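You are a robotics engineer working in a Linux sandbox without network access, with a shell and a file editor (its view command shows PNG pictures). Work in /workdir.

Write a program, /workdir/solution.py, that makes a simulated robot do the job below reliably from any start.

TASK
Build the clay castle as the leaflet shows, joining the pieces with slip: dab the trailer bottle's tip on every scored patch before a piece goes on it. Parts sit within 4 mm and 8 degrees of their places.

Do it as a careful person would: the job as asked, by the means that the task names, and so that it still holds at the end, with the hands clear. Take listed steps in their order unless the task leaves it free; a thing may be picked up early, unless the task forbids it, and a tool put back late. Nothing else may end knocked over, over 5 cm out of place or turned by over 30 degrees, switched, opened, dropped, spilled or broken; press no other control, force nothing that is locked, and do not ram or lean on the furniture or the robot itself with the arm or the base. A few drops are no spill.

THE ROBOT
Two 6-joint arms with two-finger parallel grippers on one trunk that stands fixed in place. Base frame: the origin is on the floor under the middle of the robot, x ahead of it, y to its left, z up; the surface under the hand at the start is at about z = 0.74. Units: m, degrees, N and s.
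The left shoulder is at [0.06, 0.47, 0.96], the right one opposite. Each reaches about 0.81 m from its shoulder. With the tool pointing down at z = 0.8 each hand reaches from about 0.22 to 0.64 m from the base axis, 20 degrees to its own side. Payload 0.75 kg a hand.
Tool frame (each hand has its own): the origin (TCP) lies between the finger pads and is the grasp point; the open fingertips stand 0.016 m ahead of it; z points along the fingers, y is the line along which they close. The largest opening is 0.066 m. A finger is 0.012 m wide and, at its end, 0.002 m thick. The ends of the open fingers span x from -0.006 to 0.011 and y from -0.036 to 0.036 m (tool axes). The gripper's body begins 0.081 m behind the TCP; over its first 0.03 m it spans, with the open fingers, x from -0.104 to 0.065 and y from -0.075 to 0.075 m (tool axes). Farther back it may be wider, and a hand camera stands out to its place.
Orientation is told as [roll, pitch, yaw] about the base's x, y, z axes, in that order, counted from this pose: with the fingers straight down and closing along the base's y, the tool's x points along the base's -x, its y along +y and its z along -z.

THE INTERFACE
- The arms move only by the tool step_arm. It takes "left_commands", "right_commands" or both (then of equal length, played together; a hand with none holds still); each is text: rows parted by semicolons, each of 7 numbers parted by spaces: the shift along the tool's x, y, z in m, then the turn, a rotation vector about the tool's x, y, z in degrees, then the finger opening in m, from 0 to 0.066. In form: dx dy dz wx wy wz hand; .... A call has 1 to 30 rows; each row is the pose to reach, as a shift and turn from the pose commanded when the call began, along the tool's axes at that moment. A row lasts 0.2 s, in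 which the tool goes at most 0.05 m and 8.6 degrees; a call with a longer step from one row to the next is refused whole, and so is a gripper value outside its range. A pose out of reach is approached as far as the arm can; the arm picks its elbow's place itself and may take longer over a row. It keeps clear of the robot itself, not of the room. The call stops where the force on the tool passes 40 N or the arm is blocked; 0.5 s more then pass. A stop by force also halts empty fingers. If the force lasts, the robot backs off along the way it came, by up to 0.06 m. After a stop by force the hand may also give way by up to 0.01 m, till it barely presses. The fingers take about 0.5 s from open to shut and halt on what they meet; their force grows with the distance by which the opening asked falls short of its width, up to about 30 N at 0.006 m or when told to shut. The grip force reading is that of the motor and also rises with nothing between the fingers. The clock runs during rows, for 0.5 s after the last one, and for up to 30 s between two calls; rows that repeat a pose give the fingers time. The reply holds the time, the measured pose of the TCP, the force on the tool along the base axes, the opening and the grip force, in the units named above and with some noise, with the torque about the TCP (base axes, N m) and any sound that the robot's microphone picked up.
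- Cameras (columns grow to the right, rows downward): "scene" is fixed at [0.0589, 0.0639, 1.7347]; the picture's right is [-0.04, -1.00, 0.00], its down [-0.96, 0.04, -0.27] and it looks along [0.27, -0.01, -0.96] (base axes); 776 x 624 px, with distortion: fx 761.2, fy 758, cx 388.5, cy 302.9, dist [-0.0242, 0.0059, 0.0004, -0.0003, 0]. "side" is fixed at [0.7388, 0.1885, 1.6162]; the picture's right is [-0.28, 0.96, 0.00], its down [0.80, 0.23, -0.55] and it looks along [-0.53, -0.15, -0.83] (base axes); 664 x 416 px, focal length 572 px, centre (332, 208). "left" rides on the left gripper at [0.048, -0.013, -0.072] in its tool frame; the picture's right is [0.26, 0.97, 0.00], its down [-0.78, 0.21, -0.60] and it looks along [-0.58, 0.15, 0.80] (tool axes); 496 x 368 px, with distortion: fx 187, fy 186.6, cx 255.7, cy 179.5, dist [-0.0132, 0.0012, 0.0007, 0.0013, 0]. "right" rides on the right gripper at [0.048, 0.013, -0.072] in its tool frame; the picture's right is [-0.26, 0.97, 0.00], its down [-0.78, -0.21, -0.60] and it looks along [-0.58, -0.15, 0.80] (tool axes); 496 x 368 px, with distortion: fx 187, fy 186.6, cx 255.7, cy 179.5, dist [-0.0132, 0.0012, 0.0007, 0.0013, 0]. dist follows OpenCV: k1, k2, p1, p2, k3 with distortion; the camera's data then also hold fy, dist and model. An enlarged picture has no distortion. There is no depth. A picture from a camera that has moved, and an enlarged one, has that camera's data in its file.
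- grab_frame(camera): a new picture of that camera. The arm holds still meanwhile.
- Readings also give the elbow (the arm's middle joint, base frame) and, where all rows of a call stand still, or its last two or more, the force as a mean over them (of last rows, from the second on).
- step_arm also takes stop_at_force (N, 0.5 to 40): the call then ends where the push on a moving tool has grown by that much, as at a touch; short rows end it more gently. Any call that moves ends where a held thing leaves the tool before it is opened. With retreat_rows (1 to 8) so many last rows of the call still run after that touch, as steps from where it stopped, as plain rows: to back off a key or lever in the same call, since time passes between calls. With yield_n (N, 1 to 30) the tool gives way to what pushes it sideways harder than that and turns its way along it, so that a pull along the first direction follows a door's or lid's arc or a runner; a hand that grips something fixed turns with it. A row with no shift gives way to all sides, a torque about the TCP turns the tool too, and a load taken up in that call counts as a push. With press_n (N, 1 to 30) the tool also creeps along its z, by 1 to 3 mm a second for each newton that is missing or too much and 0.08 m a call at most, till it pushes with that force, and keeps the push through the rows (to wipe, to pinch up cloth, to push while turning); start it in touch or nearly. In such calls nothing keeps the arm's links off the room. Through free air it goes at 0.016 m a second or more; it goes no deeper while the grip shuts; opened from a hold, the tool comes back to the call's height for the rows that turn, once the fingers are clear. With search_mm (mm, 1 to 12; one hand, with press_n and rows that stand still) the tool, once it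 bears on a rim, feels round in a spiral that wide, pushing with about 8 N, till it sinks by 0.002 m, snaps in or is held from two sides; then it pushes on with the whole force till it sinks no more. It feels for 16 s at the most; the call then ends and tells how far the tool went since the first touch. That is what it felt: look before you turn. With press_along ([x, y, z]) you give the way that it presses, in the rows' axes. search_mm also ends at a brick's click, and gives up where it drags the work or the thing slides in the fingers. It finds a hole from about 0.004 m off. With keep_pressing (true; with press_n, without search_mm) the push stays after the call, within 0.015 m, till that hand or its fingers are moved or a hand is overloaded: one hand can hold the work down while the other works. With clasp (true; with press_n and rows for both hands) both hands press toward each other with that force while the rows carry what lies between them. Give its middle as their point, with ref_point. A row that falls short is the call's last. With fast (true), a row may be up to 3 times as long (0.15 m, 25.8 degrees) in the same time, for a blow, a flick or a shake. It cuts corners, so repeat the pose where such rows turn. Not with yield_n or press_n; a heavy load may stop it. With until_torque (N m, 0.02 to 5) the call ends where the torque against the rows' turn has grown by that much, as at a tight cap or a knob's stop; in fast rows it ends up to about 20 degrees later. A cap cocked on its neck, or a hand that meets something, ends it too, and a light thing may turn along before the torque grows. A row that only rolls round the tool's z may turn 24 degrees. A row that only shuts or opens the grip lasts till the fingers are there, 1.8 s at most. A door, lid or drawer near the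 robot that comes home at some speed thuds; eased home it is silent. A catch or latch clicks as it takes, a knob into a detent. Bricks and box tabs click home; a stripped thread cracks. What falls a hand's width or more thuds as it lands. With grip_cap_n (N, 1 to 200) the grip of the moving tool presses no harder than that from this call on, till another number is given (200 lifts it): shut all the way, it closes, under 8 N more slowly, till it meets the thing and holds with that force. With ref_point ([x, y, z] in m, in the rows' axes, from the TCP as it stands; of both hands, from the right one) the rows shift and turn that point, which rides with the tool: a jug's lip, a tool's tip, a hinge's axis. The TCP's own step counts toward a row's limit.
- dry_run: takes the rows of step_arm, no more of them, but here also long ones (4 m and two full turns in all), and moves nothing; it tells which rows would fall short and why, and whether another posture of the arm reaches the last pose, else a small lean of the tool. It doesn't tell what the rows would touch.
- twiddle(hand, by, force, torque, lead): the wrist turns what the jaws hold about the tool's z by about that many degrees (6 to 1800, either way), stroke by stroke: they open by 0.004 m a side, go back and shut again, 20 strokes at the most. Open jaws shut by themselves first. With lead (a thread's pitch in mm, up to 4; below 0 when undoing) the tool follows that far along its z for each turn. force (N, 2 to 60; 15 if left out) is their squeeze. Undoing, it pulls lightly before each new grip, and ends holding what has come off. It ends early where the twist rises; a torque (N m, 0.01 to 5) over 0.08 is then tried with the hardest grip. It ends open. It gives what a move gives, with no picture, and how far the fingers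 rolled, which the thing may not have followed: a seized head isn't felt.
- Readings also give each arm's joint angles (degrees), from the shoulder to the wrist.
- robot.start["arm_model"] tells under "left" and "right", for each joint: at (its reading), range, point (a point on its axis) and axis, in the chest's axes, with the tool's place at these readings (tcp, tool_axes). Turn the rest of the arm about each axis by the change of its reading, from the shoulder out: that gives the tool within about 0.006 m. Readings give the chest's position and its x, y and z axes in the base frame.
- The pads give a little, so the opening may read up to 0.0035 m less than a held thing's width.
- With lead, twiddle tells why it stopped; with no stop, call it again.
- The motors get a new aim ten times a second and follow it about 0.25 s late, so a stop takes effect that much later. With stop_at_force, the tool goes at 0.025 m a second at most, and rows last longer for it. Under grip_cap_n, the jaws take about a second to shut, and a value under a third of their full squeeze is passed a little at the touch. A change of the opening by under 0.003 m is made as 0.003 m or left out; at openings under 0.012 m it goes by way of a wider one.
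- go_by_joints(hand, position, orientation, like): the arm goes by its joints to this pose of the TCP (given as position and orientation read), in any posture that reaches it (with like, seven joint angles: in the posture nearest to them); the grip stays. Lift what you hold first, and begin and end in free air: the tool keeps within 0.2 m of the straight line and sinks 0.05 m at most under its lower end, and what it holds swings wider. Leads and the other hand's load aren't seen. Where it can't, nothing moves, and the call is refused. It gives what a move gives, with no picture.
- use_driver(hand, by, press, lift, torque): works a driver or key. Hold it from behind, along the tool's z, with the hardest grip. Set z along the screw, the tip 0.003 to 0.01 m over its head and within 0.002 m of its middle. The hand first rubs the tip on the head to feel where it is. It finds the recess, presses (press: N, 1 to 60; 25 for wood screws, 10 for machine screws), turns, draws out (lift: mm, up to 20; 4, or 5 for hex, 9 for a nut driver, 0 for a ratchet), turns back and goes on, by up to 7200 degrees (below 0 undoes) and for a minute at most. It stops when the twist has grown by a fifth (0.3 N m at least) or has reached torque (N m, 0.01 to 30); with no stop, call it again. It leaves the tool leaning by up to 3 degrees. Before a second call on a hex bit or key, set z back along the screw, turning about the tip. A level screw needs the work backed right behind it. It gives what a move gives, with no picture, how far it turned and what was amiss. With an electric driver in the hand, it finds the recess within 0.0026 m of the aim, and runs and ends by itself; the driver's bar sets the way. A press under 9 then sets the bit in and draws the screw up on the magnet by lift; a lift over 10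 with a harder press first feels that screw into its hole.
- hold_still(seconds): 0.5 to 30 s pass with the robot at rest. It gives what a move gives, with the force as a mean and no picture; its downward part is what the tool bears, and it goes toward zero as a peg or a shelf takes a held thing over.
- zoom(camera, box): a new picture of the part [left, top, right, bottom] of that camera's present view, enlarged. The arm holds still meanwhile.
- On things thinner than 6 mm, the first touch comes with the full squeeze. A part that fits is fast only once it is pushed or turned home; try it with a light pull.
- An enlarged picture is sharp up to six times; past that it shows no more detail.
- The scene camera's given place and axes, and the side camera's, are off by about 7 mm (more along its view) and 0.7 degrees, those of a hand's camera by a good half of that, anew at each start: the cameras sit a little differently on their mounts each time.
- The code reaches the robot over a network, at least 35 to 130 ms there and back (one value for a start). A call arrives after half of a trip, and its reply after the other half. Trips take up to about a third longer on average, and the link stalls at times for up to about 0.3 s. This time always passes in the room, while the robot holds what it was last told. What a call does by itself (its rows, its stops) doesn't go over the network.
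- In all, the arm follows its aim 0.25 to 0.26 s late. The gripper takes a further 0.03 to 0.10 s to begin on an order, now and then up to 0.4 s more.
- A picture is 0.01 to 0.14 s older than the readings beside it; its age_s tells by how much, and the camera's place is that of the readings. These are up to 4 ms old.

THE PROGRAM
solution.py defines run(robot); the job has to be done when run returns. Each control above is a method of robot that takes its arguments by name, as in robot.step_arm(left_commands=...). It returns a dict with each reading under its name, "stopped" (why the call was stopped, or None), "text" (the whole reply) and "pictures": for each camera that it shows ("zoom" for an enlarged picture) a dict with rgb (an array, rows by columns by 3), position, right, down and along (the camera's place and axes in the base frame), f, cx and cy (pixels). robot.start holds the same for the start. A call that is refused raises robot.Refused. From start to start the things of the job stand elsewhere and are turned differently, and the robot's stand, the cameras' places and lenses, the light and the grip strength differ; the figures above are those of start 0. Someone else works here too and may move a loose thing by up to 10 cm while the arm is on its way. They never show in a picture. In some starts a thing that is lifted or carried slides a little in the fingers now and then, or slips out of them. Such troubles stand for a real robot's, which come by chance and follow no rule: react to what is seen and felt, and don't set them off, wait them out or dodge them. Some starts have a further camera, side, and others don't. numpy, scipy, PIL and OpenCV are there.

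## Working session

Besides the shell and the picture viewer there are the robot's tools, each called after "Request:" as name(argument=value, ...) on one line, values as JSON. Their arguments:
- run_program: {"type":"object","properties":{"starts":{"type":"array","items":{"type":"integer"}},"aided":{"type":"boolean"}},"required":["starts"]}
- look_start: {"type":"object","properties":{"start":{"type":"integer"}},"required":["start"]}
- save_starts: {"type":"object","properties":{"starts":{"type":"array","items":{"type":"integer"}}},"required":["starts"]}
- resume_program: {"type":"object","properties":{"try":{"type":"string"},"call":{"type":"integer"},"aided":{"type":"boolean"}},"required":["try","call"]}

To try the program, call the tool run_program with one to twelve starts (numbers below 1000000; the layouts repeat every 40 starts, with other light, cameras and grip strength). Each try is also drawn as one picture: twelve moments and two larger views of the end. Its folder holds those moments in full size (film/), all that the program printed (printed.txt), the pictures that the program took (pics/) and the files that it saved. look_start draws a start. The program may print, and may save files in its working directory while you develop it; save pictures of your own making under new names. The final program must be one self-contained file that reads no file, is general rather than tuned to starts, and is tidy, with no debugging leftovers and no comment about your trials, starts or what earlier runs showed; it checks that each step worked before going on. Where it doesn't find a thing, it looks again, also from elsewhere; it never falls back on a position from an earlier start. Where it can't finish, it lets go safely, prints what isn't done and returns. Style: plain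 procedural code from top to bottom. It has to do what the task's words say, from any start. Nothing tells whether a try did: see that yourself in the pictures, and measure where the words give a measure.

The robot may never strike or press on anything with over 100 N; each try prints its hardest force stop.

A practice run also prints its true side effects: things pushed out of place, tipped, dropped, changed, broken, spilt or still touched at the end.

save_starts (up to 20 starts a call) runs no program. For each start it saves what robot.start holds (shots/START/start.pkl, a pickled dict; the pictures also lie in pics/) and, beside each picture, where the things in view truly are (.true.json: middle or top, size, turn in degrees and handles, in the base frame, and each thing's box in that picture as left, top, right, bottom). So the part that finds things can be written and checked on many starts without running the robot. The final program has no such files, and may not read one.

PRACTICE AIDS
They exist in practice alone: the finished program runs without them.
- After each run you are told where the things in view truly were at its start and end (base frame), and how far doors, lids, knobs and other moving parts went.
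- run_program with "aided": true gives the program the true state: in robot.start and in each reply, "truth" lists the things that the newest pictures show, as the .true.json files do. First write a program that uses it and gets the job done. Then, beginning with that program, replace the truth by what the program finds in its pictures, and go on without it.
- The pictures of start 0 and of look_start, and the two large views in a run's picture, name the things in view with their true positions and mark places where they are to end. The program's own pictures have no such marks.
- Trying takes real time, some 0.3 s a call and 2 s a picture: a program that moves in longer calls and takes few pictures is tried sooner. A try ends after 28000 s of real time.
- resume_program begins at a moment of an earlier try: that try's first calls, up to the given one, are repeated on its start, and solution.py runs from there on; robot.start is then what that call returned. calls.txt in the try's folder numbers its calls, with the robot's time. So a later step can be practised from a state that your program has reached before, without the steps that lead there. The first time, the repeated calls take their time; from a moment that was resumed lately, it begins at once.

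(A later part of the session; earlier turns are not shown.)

```bash
cd /workdir; cat dev/p4_arm.py dev/p6_travel.py
```

```text
# ---------------------------------------------------------------- the arms

TOOL_DOWN = np.diag([-1.0, 1.0, -1.0])
UPPER_ARM = np.array([0.0596, 0, 0.3])
FOREARM, WRIST_TO_TOOL, WIDEST = 0.3, 0.1997, 0.066
LOWEST = np.array([-120, -70, 31, -150, 18, -166]) * DEG
HIGHEST = np.array([120, 69, 160, 150, 116, 166]) * DEG
PLAY = np.array([0.25, 0.72, 0.36, 0.1, 0.1, 0.22]) * DEG
SAG = np.array([0.0, 1.15, 0.0, 0.0, 0.5, 0.0]) * DEG
ERROR_SPREAD = np.r_[np.array([1.2, 1.2, 1.2, 2.2, 2.2, 2.2]) * DEG, [1.5 * MM] * 3, [0.35 * DEG] * 3,
                     12 * MM, 12 * MM, 2 * MM, 0.15 * DEG, 0.15 * DEG, 0.8 * DEG, [0.9 * MM] * 3, [0.2 * DEG] * 3]


def shoulder_of(arm):
    return np.array([0.06, -0.47 * arm.side, 0.96])


def nearest_arm(point):
    return min(WORLD.arms, key=lambda arm: np.linalg.norm(shoulder_of(arm) - point))


def links(arm, q):
    """The elbow, the wrist and the tool's pose at these joint readings."""
    upper = rot_z(arm.side * q[0]) @ rot_y(q[1])
    lower = upper @ rot_y(q[2])
    R = lower @ rot_z(arm.side * q[3]) @ rot_y(q[4]) @ rot_z(arm.side * q[5])
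    elbow = shoulder_of(arm) + upper @ UPPER_ARM
    wrist = elbow + FOREARM * lower[:, 2]
    return elbow, wrist, pose(R, wrist + WRIST_TO_TOOL * R[:, 2])


def joints_of(arm, T):
    """The joint readings for read tool poses (any leading axes); NaN where a pose is out of reach."""
    x, y, z = np.moveaxis(T[..., :3, 3] - WRIST_TO_TOOL * T[..., :3, 2] - shoulder_of(arm), -1, 0)
    waist, out, upper = np.arctan2(y, x), np.hypot(x, y), np.linalg.norm(UPPER_ARM)
    cosine = (out * out + z * z - upper ** 2 - FOREARM ** 2) / (2 * upper * FOREARM)
    bend = np.arccos(np.where(np.abs(cosine) <= 1, cosine, np.nan))
    crank = np.arctan2(UPPER_ARM[0], UPPER_ARM[2])
    lean = np.arctan2(out, z) - np.arctan2(FOREARM * np.sin(bend), upper + FOREARM * np.cos(bend)) - crank
    pitch = (lean + bend + crank)[..., None]
    radial = np.cos(waist)[..., None] * T[..., 0, :3] + np.sin(waist)[..., None] * T[..., 1, :3]
    across = np.cos(waist)[..., None] * T[..., 1, :3] - np.sin(waist)[..., None] * T[..., 0, :3]
    under = np.cos(pitch) * radial - np.sin(pitch) * T[..., 2, :3]
    along = np.sin(pitch) * radial + np.cos(pitch) * T[..., 2, :3]
    return np.stack([arm.side * waist, lean, bend + crank, arm.side * np.arctan2(across[..., 2], under[..., 2]),
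                     np.arccos(np.clip(along[..., 2], -1, 1)),
                     arm.side * np.arctan2(along[..., 1], -along[..., 0])], -1)


def small_move(twist):
    return pose(rot_about(twist[3:]), twist[:3])


def base_error(error):
    return twisted(np.eye(4), error[12:18], np.array([0.4, 0, BOARD_Z]))


def tool_at(arm, q=None, error=None):
    """Where the fingers truly are at these readings. The error holds offsets of the joints, of the tool,
    of the base against the scene picture, and a rest that is true only near the last look."""
    q = arm.q if q is None else q
    error = arm.error if error is None else error
    return base_error(error) @ links(arm, q + error[:6])[2] @ small_move(error[6:12] + error[18:])


def joints_for(arm, T):
    """The readings at which the fingers truly have these poses."""
    error = arm.error
    return joints_of(arm, inverse(base_error(error)) @ T @ inverse(small_move(error[6:12] + error[18:]))) - error[:6]


def joint_room(q):
    """How far the nearest joint is from the end of its useful range (below 0: out of reach)."""
    return np.nan_to_num(np.minimum(q - LOWEST, HIGHEST - q).min(-1), nan=-1.0)


def read_pose(reply, arm):
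    R = Rotation.from_euler("xyz", reply[arm.name + "_orientation"], degrees=True).as_matrix()
    return pose(R @ TOOL_DOWN, reply[arm.name + "_position"])


def take_readings(reply):
    WORLD.time = reply["t"]
    for arm in WORLD.arms:
        arm.q = joints_of(arm, read_pose(reply, arm))
        if np.isnan(arm.q).any():
            arm.q = np.delete(np.array(reply[arm.name + "_joint angles"], float), 2) * DEG
        arm.opening, arm.upward_force = reply[arm.name + "_opening"], reply[arm.name + "_ft_force"][2]


def new_arm(name, start):
    arm = Record(name=name, side=1.0 if name == "right" else -1.0, asked=WIDEST, held=None, grip=None, width=0.0,
                 error=np.zeros(24), doubt=np.diag(ERROR_SPREAD ** 2), last_look=None, looks=0, fingers_found=False,
                 clay=None, adrift=False, jolted=False,
                 way=np.zeros(6), lag=np.zeros(6), last_settled=np.zeros(6), parked=False)
    tool = read_pose(start, arm)
    arm.command = pose(TOOL_DOWN if np.trace(TOOL_DOWN @ tool[:3, :3]) > 2.99 else tool[:3, :3],
                       tool[:3, 3] + 0.005 * UP)
    arm.lens = view_of(start["pictures"][name])
    arm.mount = inverse(tool) @ arm.lens.T
    return arm


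def send(arm, poses, **options):
    """Command these read poses, in rows short enough for the arm."""
    rows = []
    for T in poses:
        last = rows[-1] if rows else arm.command
        twist = twist_between(last, T)
        count = int(max(np.linalg.norm(twist[:3]) / 0.048, np.linalg.norm(twist[3:]) / (8.3 * DEG))) + 1
        rows += [twisted(last, twist * k / count, last[:3, 3]) for k in range(1, count + 1)]
    for first in range(0, len(rows), 30):
        steps = [inverse(arm.command) @ T for T in rows[first:first + 30]]
        text = ";".join(" ".join(f"{n:.6f}" for n in (*S[:3, 3], *rot_vector(S[:3, :3]) / DEG, arm.asked))
                        for S in steps)
        reply = WORLD.robot.step_arm(**{arm.name + "_commands": text}, **options)
        take_readings(reply)
        arm.command = arm.command @ steps[-1]
        arm.command[:3, :3] = Rotation.from_matrix(arm.command[:3, :3]).as_matrix()
        dropped = arm.held is not None and ("left the tool" in reply["text"] or arm.opening < 3 * MM)
        if dropped:
            arm.held.lost, arm.held = True, None
        if dropped or reply["stopped"] or "out of reach" in reply["text"]:
            if reply["stopped"]:
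                arm.command, arm.lag = read_pose(reply, arm), np.zeros(6)
            else:
                arm.command = links(arm, arm.q - expected_lag(arm, arm.q, arm.way))[2]
            arm.way, arm.adrift = np.zeros(6), True
            raise Trouble(f"the {arm.name} hand lost its hold" if dropped else
                          f"the {arm.name} arm stopped: {reply['stopped'] or 'out of reach'}")


def expected_lag(arm, q, way):
    """How far weight and friction leave the joints from their aims after they have moved that way."""
    load = np.linalg.norm((links(arm, q)[1] - shoulder_of(arm))[:2]) / 0.47
    return arm.lag + SAG * [1, 1.6 * load - 0.6, 1, 1, 1, 1] - way * PLAY * [1, load, 1, 1, 1, 1]


def drive(arm, legs):
    """Go through joint readings, each in at least so many rows, aiming past them by the expected lag."""
    if not min(joint_room(goal) for goal, _ in legs) > -5 * DEG:
        raise Trouble(f"the {arm.name} arm cannot reach there")
    last, poses = arm.q, []
    for goal, rows in legs:
        twist = twist_between(links(arm, last)[2], links(arm, goal)[2])
        rows = max(rows, int(max(np.linalg.norm(twist[:3]) / 0.04, np.linalg.norm(twist[3:]) / (7.5 * DEG),
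                                 np.abs(goal - last).max() / (7.5 * DEG))) + 1)
        arm.way = np.where(np.abs(goal - last) > 0.05 * DEG, np.sign(goal - last), arm.way)
        poses += [links(arm, q - expected_lag(arm, q, arm.way))[2] for q in np.linspace(last, goal, rows + 1)[1:]]
        last = goal
    arm.parked = False
    send(arm, poses)


def raised(arm, q, shift):
    """Readings for the tool, or the foot of what it holds, shifted upward and leaning slightly, so that on the way
    back to q the three big joints all turn forward: only then does their friction repeat."""
    foot = np.eye(4) if arm.held is None else arm.grip
    now = links(arm, q)[2] @ foot
    J = np.array([twist_between(now, links(arm, q + 1e-5 * e)[2] @ foot) / 1e-5 for e in np.eye(6)]).T
    leads = -np.array([0.4, 0.95]) * DEG * np.linalg.norm(shift) / (12 * MM)
    return q + np.linalg.lstsq(np.vstack([J[:3], np.eye(6)[[0, 2]], 0.01 * J[3:]]), np.r_[shift, leads, 0, 0, 0],
                               rcond=None)[0]


def settle(arm, goal, before=(), way=UP, touch=False):
    """Come down slowly on these readings. Gives the height by which the tool stayed above them."""
    if not joint_room(goal) > -5 * DEG:
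        raise Trouble(f"the {arm.name} arm cannot reach there")
    legs = list(before)
    run = (goal - (legs[-1][0] if legs else arm.q))[:3] / DEG
    if (run < [0.15, 0.35, 0.4]).any() or run.max() > 4:
        legs.append((raised(arm, goal, 12 * MM * way), int(np.clip(np.abs(run).max() / 1.2, 3, 7))))
    drive(arm, legs + [(goal, 5)])
    short = tool_at(arm)[2, 3] - tool_at(arm, goal)[2, 3]
    if not touch and arm.adrift:
        arm.command, arm.adrift = links(arm, arm.q - expected_lag(arm, arm.q, arm.way))[2], False
    elif not touch and short < 8 * MM and arm.upward_force < 12:
        arm.lag = arm.lag + (arm.q - goal) * (0.55 if np.abs(goal - arm.last_settled).max() < 6 * DEG else 0.9)
        arm.last_settled = goal
    return short


def set_fingers(arm, opening):
    arm.asked = float(np.clip(opening, 0, WIDEST))
    send(arm, [arm.command])


# ---------------------------------------------------------------- free ways

def present():
    """The things whose place is known and which no hand holds."""
    return [t for t in WORLD.things if not t.lost and all(t is not arm.held for arm in WORLD.arms)]


def hand_solids(tool, opening):
    fingers = [body(f"finger {side}", tool @ pose(None, (0, side * opening / 2, 0))) for side in (1, -1)]
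    return fingers + [body("palm", tool)]


def with_load(arm, tool):
    """The hand's solids at this pose, with what it holds."""
    if arm.held is None:
        return hand_solids(tool, arm.asked)
    return hand_solids(tool, arm.width) + [body(arm.held.kind, tool @ arm.grip)]


def gap(movers, things, far=0.03):
    """About the least distance between two groups of solids (below 0 if they overlap), or far if it is more."""
    middles = np.array([middle_of(t) for t in things]).reshape(-1, 3)
    radii = np.array([t.shape.radius for t in things])
    for mover in movers:
        for i in np.flatnonzero(np.linalg.norm(middles - middle_of(mover), axis=1) - radii < mover.shape.radius + far):
            T = inverse(things[i].T) @ mover.T
            own, other = mover.shape, things[i].shape
            apart = np.linalg.norm(apply(T, own.middles)[:, None] - other.middles, axis=2)
            for j, k in np.argwhere(apart - own.radii[:, None] - other.radii < far):
                a, b = own.parts[j], other.parts[k]
                if (apply(T, a.corners) @ b.planes[:, :3].T + b.planes[:, 3]).min(0).max() < far:
                    depths = [apply(move, one.dots) @ two.planes[:, :3].T + two.planes[:, 3]
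                              for one, two, move in ((a, b, T), (b, a, inverse(T)))]
                    far = min(far, max(min(d.max(1).min() for d in depths), *(d.min(0).max() for d in depths)))
    return far


def discomfort(arm, tools, slack=0.0):
    """For true poses of the tool: a cost that grows with its tilt and near the joints' ends; infinite out of reach."""
    room = joint_room(joints_for(arm, tools))
    tilt = np.arccos(np.clip(-tools[..., 2, 2], -1, 1))
    cost = (tilt / (45 * DEG)) ** 2 + 2 * np.clip(1 - room / (18 * DEG), 0, 1) ** 2
    return np.where((room > -slack) & (tilt < 63 * DEG + slack), cost, np.inf)


def lifted(arm, q, height):
    """Readings for the tool so much higher, drawn in toward the shoulder where the arm would be too short."""
    _, wrist, tool = links(arm, q)
    out = wrist + height * UP - shoulder_of(arm)
    allowed = np.sqrt(max(np.linalg.norm(wrist - shoulder_of(arm)), 0.585) ** 2 - out[2] ** 2)
    inward = out * [1, 1, 0] * max(1 - allowed / np.linalg.norm(out[:2]), 0)
    higher = joints_of(arm, shifted(tool, height * UP - inward))
    if not np.abs(higher - q).max() < 70 * DEG:
        higher = q - np.eye(6)[1] * height / 0.5
    return np.clip(higher, np.minimum(LOWEST, q), np.maximum(HIGHEST, q))


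def steps_between(arm, a, b):
    twist = twist_between(links(arm, a)[2], links(arm, b)[2])
    return np.linspace(a, b, int(np.linalg.norm(twist[:3]) / 0.02 + np.abs(b - a).max() / (14 * DEG)) + 2)[1:]


def ways_between(arm, a, b):
    """Ways from one set of readings to another, as the readings to pass: straight, and with a load also bent
    to either side, as far as it stays over the board."""
    yield []
    start, end = (tool_at(arm, q)[:3, 3] for q in (a, b))
    side = np.cross(UP, end - start)
    if arm.held is not None and np.linalg.norm(side) > 0.08:
        for sway, share in itertools.product((0, -0.04, 0.04, -0.08, 0.08), (0.5, 0.75, 0.25)):
            q, point = a + share * (b - a), start + share * (end - start) + sway * side / np.linalg.norm(side)
            bend = joints_for(arm, pose(tool_at(arm, q)[:3, :3], point))
            inland = WORLD.board.shape.corners.max(0) - np.abs(apply(inverse(WORLD.board.T), point))
            if inland[:2].min() > 0.05 and joint_room(bend) > 0 and np.abs(bend - q).max() < 35 * DEG:
                yield [bend]


def way_to(arm, goal):
    """Legs that lead to the goal readings, no higher over the things than is needed."""
    things = present() + WORLD.fixtures
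    ends = [tool_at(arm, q) for q in (arm.q, goal)]
    end_gaps = [gap(with_load(arm, T), things) for T in ends]
    far = np.linalg.norm(twist_between(*ends) * [1, 1, 0, 0.1, 0.1, 0.1]) > 0.05
    lowest = BOARD_Z + (0.10 if arm.held is None else 0.055) * far

    def spare_along(vias, worst):
        stops, spare = np.vstack([steps_between(arm, a, b) for a, b in zip([arm.q] + vias, vias + [goal])]), 1.0
        for q in np.vstack([stops[2::4], stops[::4], stops[1::2]]):
            tool = tool_at(arm, q)
            needed = min([22 * MM] + [g - 3 * MM + 0.4 * np.linalg.norm(twist_between(T, tool) * [1, 1, 0, .1, .1, .1])
                                      for g, T in zip(end_gaps, ends)])
            spare = min(spare, gap(with_load(arm, tool), things, needed + 1 * MM) - needed)
            if spare < worst:
                break
        return spare

    best = (-14 * MM, None)
    levels = [max(lowest, T[2, 3]) + np.array([0, 0.025, 0.055, 0.09, 0.135, 0.19, 0.25]) for T in ends]
    for pair in sorted(itertools.product(*levels), key=lambda pair: sum(pair) + max(pair)):
        up, down = ([lifted(arm, q, level - T[2, 3])] if level > T[2, 3] + 4 * MM else []
                    for q, T, level in zip((arm.q, goal), ends, pair))
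        for bends in ways_between(arm, (up + [arm.q])[0], (down + [goal])[0]):
            vias = up + bends + down
            spare = spare_along(vias, 0.0 if bends else best[0])
            if spare >= 0:
                return [(q, 1) for q in vias]
            if spare > best[0] and not bends:
                best = (spare, vias)
    if best[1] is None:
        raise Trouble(f"the {arm.name} hand has no free way")
    return [(q, 1) for q in best[1]]


def approach(arm, tool):
    """Travel to a pose in free air and come to rest on it from above."""
    goal = joints_for(arm, tool)
    if not joint_room(goal) > -4 * DEG:
        raise Trouble(f"the {arm.name} arm cannot reach there")
    settle(arm, goal, way_to(arm, raised(arm, goal, 12 * MM * UP)))


def back_off(arm, shift, gently=False):
    """Move the tool straight by this shift."""
    goal = joints_for(arm, shifted(tool_at(arm), shift))
    if not (joint_room(goal) > -4 * DEG and np.abs(goal - arm.q).max() < 45 * DEG):
        goal = lifted(arm, arm.q, np.linalg.norm(shift))
    drive(arm, [(arm.q + share * (goal - arm.q), rows) for share, rows in [(0.17, 9)] * gently + [(0.3, 2), (1, 2)]])


def park(arm):
    if not arm.parked:
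        goal = joints_of(arm, pose(TOOL_DOWN, (0.3, -0.6 * arm.side, 1.0)))
        drive(arm, way_to(arm, goal) + [(goal, 1)])
        arm.parked = True
```

```bash
cd /workdir; sed -n 1,380p dev/pa_build.py
```

```text
# ---------------------------------------------------------------- picking up and setting down

FLOOR_ENDS = np.array([(x, y, 9) for x in (-95, 95) for y in (-30, 0, 30)]) * MM


def clearing_height(piece, tool):
    """How far the fingers must rise from this grasp to be well over the piece."""
    return corners_of(piece)[:, 2].max() - apply(tool, [0, 0, 16 * MM])[2] + 20 * MM


def closed_grip(piece, tool):
    """How a piece sits once the fingers have closed on it from this pose: centred, and flat against the pads."""
    seen = inverse(piece.T) @ tool
    closing, pads = seen[:3, 1], apply(seen, PADS)
    square = closing * (np.abs(closing) == np.abs(closing).max() if piece.shape.turns else np.array([1, 1, 0]))
    square /= np.linalg.norm(square)
    slide = square * (square @ (piece.shape.middle - pads))
    return inverse(twisted(seen, np.r_[slide, rot_vector(rot_between(closing, square))], pads))


def close_on(arm, piece, width):
    set_fingers(arm, 0)
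    if not -5 * MM < arm.opening - width < 3 * MM:
        set_fingers(arm, max(width, arm.opening) + 14 * MM)
        piece.lost = True
        raise Trouble(f"the fingers did not close on the {piece.kind}")
    arm.held, arm.width, arm.jolted = piece, width, not piece.flat
    arm.grip = arm.first_grip = closed_grip(piece, tool_at(arm))


def pick(piece, carry, measured=False):
    """Look at the piece from just above, come down around it, close and lift."""
    arm, grasp = carry.arm, carry.grasp
    for thing in present():
        if thing.missed:
            if among(thing, WORLD.pieces):
                refute(thing)
            raise Trouble(f"the {thing.kind} seems to have moved")
    use_arm(arm)
    arm.asked = roomy_opening(piece.T @ grasp, carry.span, without(present(), piece) + [WORLD.leaflet, PLATFORM])
    way = way_out(piece.T @ grasp)
    above = min(clearing_height(piece, piece.T @ grasp), 0.06) * way
    variant = piece.variants[:1]
    for _ in range(3):
        approach(arm, shifted(piece.T @ grasp, above))
        look(arm, [] if measured else [piece], corners_of(piece))
        if variant and variant[0] is not piece.variants[0]:
            raise Trouble(f"the {piece.kind} lies another way up than it seemed")
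        distance, angle = miss_of(tool_at(arm), shifted(piece.T @ grasp, above))
        if distance < 4 * MM and angle < 5 * DEG:
            break
    for attempt in range(3):
        settle(arm, joints_for(arm, piece.T @ grasp), way=way)
        miss = tool_at(arm)[:3, 3] - (piece.T @ grasp)[:3, 3]
        if miss @ way > 7 * MM or attempt == 2 and np.linalg.norm(miss) > 4 * MM:
            raise Trouble(f"the fingers did not get around the {piece.kind}")
        if np.linalg.norm(miss - (miss @ way) * way) < 1.3 * MM and abs(miss @ way) < 1.6 * MM:
            break
    close_on(arm, piece, carry.width)
    if piece is WORLD.bottle:
        back_off(arm, 0.085 * way)
    else:  # A piece that does not lie flat may rest on a round tool, which a brisk lift would set rolling.
        back_off(arm, 0.03 * way, gently=not piece.flat)


def touch_down(arm, tool, before=()):
    """Lower the tool to this pose and on, till what it holds bears lightly. Gives the height where it touched."""
    for depth in np.array([2.5, 4.7, 7.0, 9.5]) * MM:
        short = settle(arm, joints_for(arm, shifted(tool, -depth * UP)), before, touch=True)
        if short > 1.3 * MM:
            return short - depth
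        before = ()
    raise Trouble(f"the {arm.held.kind} met nothing where it should")


def release(arm, place):
    """Stop pressing, open the fingers, and leave the piece level on its place."""
    piece = arm.held
    send(arm, [links(arm, arm.q - expected_lag(arm, arm.q, 0.3 * arm.way))[2]])
    tool = tool_at(arm)
    T = tool @ arm.grip
    piece.T = pose(rot_between(T[:3, :3] @ place[2, :3], UP) @ T[:3, :3], [*T[:2, 3], place[2, 3]])
    piece.flat, piece.sure, piece.rivals = piece is not WORLD.bottle, True, []
    arm.held = None
    set_fingers(arm, roomy_opening(tool, arm.width, without(present(), piece) + [WORLD.leaflet]))


def rise_from(arm, piece):
    tool = tool_at(arm)
    back_off(arm, np.clip(clearing_height(piece, tool), 0.02, 0.06) * way_out(tool))


def hover_over(arm, anchor, places, rise, aside, extras=0.0):
    """Carry the held thing over the best of these places (in the anchor's frame) and look. Gives that place."""
    grip = None
    for attempt in range(3):
        if grip is not arm.first_grip:
            grip, place = arm.first_grip, places[best_place(arm, anchor.T @ places, rise, extras)]
        above = rise * UP + anchor.T[:3, :3] @ aside
        if anchor is WORLD.floor and attempt == 0:
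            view_castle(arm, shifted(anchor.T @ place @ inverse(arm.grip), above - 0.02 * UP))
        approach(arm, shifted(anchor.T @ place @ inverse(arm.grip), above))
        look_at_place(arm, anchor, place)
        distance, angle = miss_of(tool_at(arm) @ arm.grip, shifted(anchor.T @ place, above))
        if distance < 3.5 * MM and angle < 5 * DEG:
            break
    return place


def held_corners(arm):
    return apply(tool_at(arm) @ arm.grip, arm.held.shape.corners)


def look_at_place(arm, anchor, place):
    points = [held_corners(arm), apply(anchor.T @ place, arm.held.shape.corners)]
    points += [corners_of(anchor)] * (anchor is not WORLD.board)
    look(arm, [anchor] * (anchor is WORLD.stand), np.vstack(points), 0.55)
    if anchor.missed:
        raise Trouble(f"the {anchor.kind} seems to have moved")


def go_over(arm, tool, spots):
    """Go to a place above this tool pose from which the camera shows the most of these spots of the castle."""
    points, things = apply(WORLD.floor.T, spots), present() + WORLD.fixtures
    sideways = (-105, -75, -45, -30, -15, 0, 15, 30, 45, 75, 105)
    moves = np.array(list(itertools.product(sideways, sideways, (28, 70), (0, 22))))
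    tools = np.array([shifted(tool @ pose(rot_y(move[3] * DEG)), move[:3] * MM) for move in moves])

    def hindrance(i):
        return unseen_from(arm, tools[i], points, things) if gap(with_load(arm, tools[i]), things) > 9 * MM else np.inf

    cost = np.linalg.norm(moves[:, :3], axis=1) / 60 + moves[:, 3] / 22 + 0.2 * discomfort(arm, tools)
    best, total = cheapest(cost, hindrance)
    goal = joints_for(arm, tools[best]) if total < np.inf else lifted(arm, joints_for(arm, tool), 0.03)
    drive(arm, way_to(arm, goal) + [(goal, 3), (goal, 1)])


def view_castle(arm, tool):
    """Measure the castle's pose from a place above this tool pose where the floor's rim shows well.
    If the load hides too much of it, the things around it serve as marks."""
    go_over(arm, tool, FLOOR_ENDS)
    floor, points = WORLD.floor, np.vstack([held_corners(arm), corners_of(WORLD.floor)])
    try:
        look(arm, [floor], points, 0.55, widths=(0.45, 1, 2.5, 2.5))
    except Trouble:
        if floor.seen > 25 and floor.match < 0.6:
            raise
        look(arm, [], points, 0.9)


def put_down(arm, anchor, places, rise=0.025, extras=0.0):
    """Set the held thing down on the board or in the stand."""
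    piece, place = arm.held, hover_over(arm, anchor, places, rise, np.zeros(3), extras)
    tool = anchor.T @ place @ inverse(arm.grip)
    if touch_down(arm, tool, [(joints_for(arm, shifted(tool, 0.5 * rise * UP)), 3)]) > 9 * MM:
        raise Trouble(f"the {arm.held.kind} met something on its way down")
    release(arm, anchor.T @ place)
    piece.lost = piece.kind in SELF_RIGHTING and tilt_of(piece.T) > 20 * DEG
    rise_from(arm, piece)
    if piece.lost:
        raise Trouble(f"the {piece.kind} was let go leaning and has to be found again")


def put_away(arm):
    """Free the hand: the bottle goes into its stand, a piece onto the board."""
    piece = arm.held
    if piece is WORLD.bottle:
        likes = likes_of(piece.shape)
        return put_down(arm, WORLD.stand, IN_STAND @ likes, 0.082, 6 * (1 - likes[:, 0, 0]) ** 0.5)
    places, extras = free_places(piece, present(), True)
    likes = likes_of(piece.shape)
    places = (inverse(WORLD.board.T) @ places[:, None] @ likes).reshape(-1, 4, 4)
    put_down(arm, WORLD.board, places, extras=3 * np.repeat(extras, len(likes)))


def lay_down(arm):
    """The last resort for a thing that sits badly in the fingers: lower it by feel on a free place, and let go."""
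    piece = arm.held
    places, costs = free_places(body("cone", np.eye(4)), present(), False)
    tools = np.array([pose(tool_at(arm)[:3, :3], T[:3, 3] + (0.03 + 2 * piece.shape.radius) * UP) for T in places])
    tool = tools[np.argmin(3 * costs + discomfort(arm, tools))] if len(places) else tool_at(arm)
    approach(arm, tool)
    while settle(arm, joints_for(arm, tool), touch=True) < 3 * MM and tool[2, 3] > BOARD_Z + 0.02:
        tool = shifted(tool, -5 * MM * UP)
    piece.lost, arm.held = True, None
    set_fingers(arm, WIDEST)
    back_off(arm, 0.06 * UP)


def free_hand(arm):
    for _ in range(3):
        try:
            return put_away(arm)
        except Trouble:
            if arm.held is None:
                raise
            back_off(arm, 0.02 * UP)
    lay_down(arm)
    raise Trouble(f"the {arm.name} hand could only lay down what it held")


def move_on_board(piece, carry):
    pick(piece, carry)
    put_down(carry.arm, WORLD.board, inverse(WORLD.board.T) @ carry.place @ likes_of(piece.shape))
    look(carry.arm, [piece], corners_of(piece))


def clear_away(points, works_without):
    """Move the loose piece away that keeps the hand from these points; works_without(pieces) tells which it is."""
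    def distance(place):
        return np.linalg.norm((points - place)[:, :2], axis=1).min()

    loose = sorted((t for t in present() if among(t, WORLD.pieces)), key=lambda t: distance(middle_of(t)))
    for count, blocker in enumerate(loose[:6], 1):
        if works_without(loose[:count]):
            inspect(blocker)
            near = without(present(), blocker)
            places, costs = free_places(blocker, near, False)
            costs += [12 * max(1 - distance(T[:3, 3]) / 0.17, 0) for T in places]
            carry = route(blocker, places, costs, 0.04, near) if len(places) else None
            if carry:
                move_on_board(blocker, carry)
            return carry is not None
    return False


def bring_near(piece, goal, rise, ghosts=()):
    """Set a piece down anew, as often as needed, till one carry takes it to the goal. Gives that carry.

    ghosts stand in for pieces that will be in the castle by then."""
    def route_without(pieces):
        return route(piece, [goal], [0], rise, without(present(), piece, *pieces) + list(ghosts))

    for _ in range(7):
        inspect(piece)
        carry = route_without([])
        if carry is None:
            if not clear_away(np.array([middle_of(piece), goal[:3, 3]]), route_without):
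                break
        elif carry.last:
            return carry
        else:
            move_on_board(piece, carry)
    piece.lost = True
    raise Trouble(f"no grasp takes the {piece.kind} to its place")


def aim_of(step):
    """The step's place, drawn half way toward where the pieces under it sit, and kept clear of those beside it."""
    offsets = [patch.under.seat[:3, 3] - patch.under.place[:3, 3] for patch in step.patches]
    aim = shifted(step.place, np.mean(offsets, 0) * [0.5, 0.5, 0])
    beside = [body(other.kind, other.seat) for other in joined_steps() if other.place[2, 3] == step.place[2, 3]]
    for _ in range(3):
        if gap([body(step.kind, aim)], beside) < 1.1 * MM:
            aim = shifted(aim, step.aside / 10)
    return aim


def bring_to_castle(arm, step):
    """Carry the held piece to just above its place in the castle, and look. Gives that place."""
    piece, floor = arm.held, WORLD.floor
    place = hover_over(arm, floor, aim_of(step) @ likes_of(piece.shape), step.rise, step.aside)
    tool = floor.T @ place @ inverse(arm.grip)
    beside = joints_for(arm, shifted(tool, 20 * MM * UP + floor.T[:3, :3] @ step.aside))
    if settle(arm, joints_for(arm, shifted(tool, 6 * MM * UP)), [(beside, 1 + int(step.rise / 0.012))]) > 10 * MM:
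        raise Trouble(f"the {piece.kind} met something on its way down")
    look_at_place(arm, floor, place)
    if not stays_wet(step, 0):
        raise Trouble(f"the slip for the {piece.kind} has dried")
    return place


def set_on_castle(arm, step, place):
    """Set the held piece on its place and let go. The slip soon takes hold, so it is lifted again only if the arm
    has brought it down well askew."""
    piece, floor = arm.held, WORLD.floor
    step.tried, lead = piece, (shoulder_of(arm) - floor.T[:3, 3]) * [1, 1, 0] / 1400  # Pressing bends the arm outward.
    slack = step.slack if joined_steps() else 0.9 * MM  # The bare floor is so light that the slip may lift it along.
    for allowed in np.array([1.5, 2.0, 3.0, np.inf]) * MM + slack:
        height = touch_down(arm, shifted(floor.T @ place @ inverse(arm.grip), lead))
        if height > 12 * MM:
            raise Trouble(f"the {piece.kind} met something on its way down")
        if abs(height) > 3.5 * MM and allowed < np.inf:  # The touch tells better than the pictures how low it hangs.
            arm.grip = arm.first_grip = inverse(tool_at(arm)) @ shifted(tool_at(arm) @ arm.grip, -height * UP)
            arm.jolted = True
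            look_at_place(arm, floor, place)
        elif is_near(piece.kind, tool_at(arm) @ arm.grip, floor.T @ place, allowed):
            break
        else:
            lead = np.clip(lead - 0.4 * (tool_at(arm) @ arm.grip - floor.T @ place)[:3, 3] * [1, 1, 0], -2 * MM, 2 * MM)
    release(arm, floor.T @ place)


def shows_off_place(arm, piece, place):
    """Whether a look past the opened fingers shows the piece clearly, and off this place."""
    try:
        look(arm, [piece, WORLD.floor], corners_of(piece, WORLD.floor), 0.55, widths=4 * [1])
    except Trouble:
        return False
    return piece.seen > 90 and not is_near(piece.kind, piece.T, WORLD.floor.T @ place, 2.5 * MM)


def lift_off(piece, carry):
    """Take a piece off the castle again. If its slip has set, the castle comes along and is put back: False."""
    arm, floor = carry.arm, WORLD.floor
    pick(piece, carry, True)
    place, rest, grip = piece.T, floor.T, arm.grip
    try:
        look(arm, [floor], np.vstack([held_corners(arm), corners_of(floor)]), 0.55, widths=4 * [1])
        free = miss_of(floor.T, rest)[0] < 1.6 * MM
    except Trouble:
        free = False
    if not free:
        floor.T, arm.grip = rest, grip
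        settle(arm, joints_for(arm, place @ inverse(grip)), touch=True)
        release(arm, place)
    return free


def set_anew(piece, carry, step, place, at_once):
    """Take the piece again, at once or with a new grasp, and set it on its place. False if its slip has set."""
    arm, free = carry.arm, True
    try:
        if at_once:
            close_on(arm, piece, carry.width)
        else:
            free = lift_off(piece, carry)
        if free:
            set_on_castle(arm, step, place)
    except Trouble as trouble:
        if not piece.lost:
            raise
        print(f"{WORLD.time:.0f} s: {trouble}")
    rise_from(arm, piece)
    return free


def join(piece, carry, step):
    """Carry a piece to its place and look at it from above. One that stands off is set anew."""
    arm, floor = carry.arm, WORLD.floor
    pick(piece, carry)
    place = bring_to_castle(arm, step)
    set_on_castle(arm, step, place)
    if piece.kind == "short wall" and shows_off_place(arm, piece, place):  # In the fingers it showed only edge on.
        set_anew(piece, carry, step, place, True)
    else:
        rise_from(arm, piece)
    for allowed in np.array([3.3, 3.8, np.inf]) * MM + step.slack:
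        side = 1 if apply(inverse(floor.T) @ tool_at(arm), arm.mount[:3, 3])[1] > 0 else -1
        seat = find_seat(arm, step, piece, [side, -side])
        if seat is None:
            piece.lost = True
            raise Trouble(f"the {piece.kind} is not seen on the castle")
        if is_seated(step, seat, allowed) or not set_anew(piece, carry, step, place, False):
            break
    take_in(step, piece, seat)
    measure_castle(arm, -side)


def is_near(kind, T, goal, allowed):
    twist = twist_between(goal, T)
    return (np.linalg.norm(twist[:2]) < allowed and abs(twist[2]) < 4 * MM and np.linalg.norm(twist[3:5]) < 5 * DEG
            and abs(twist[5]) * (SHAPES[kind].turns > 0) < 1.5 * DEG + allowed * 1.2 * DEG / MM)


def is_seated(step, seat, allowed):
    return any(is_near(step.kind, seat, place, allowed) for place in step.place @ likes_of(SHAPES[step.kind]))


def joined_steps():
    return [step for step in itertools.chain(*WORLD.rounds) if step.joined]


def shape_castle():
    """The floor's solid takes in the pieces that are joined to it."""
    parts = [convex(apply(step.seat, part.corners) / MM)
             for step in joined_steps() for part in SHAPES[step.kind].parts]
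    WORLD.floor.shape = SHAPES["floor"] = solid(BARE_FLOOR.parts + parts, turns=1)
```

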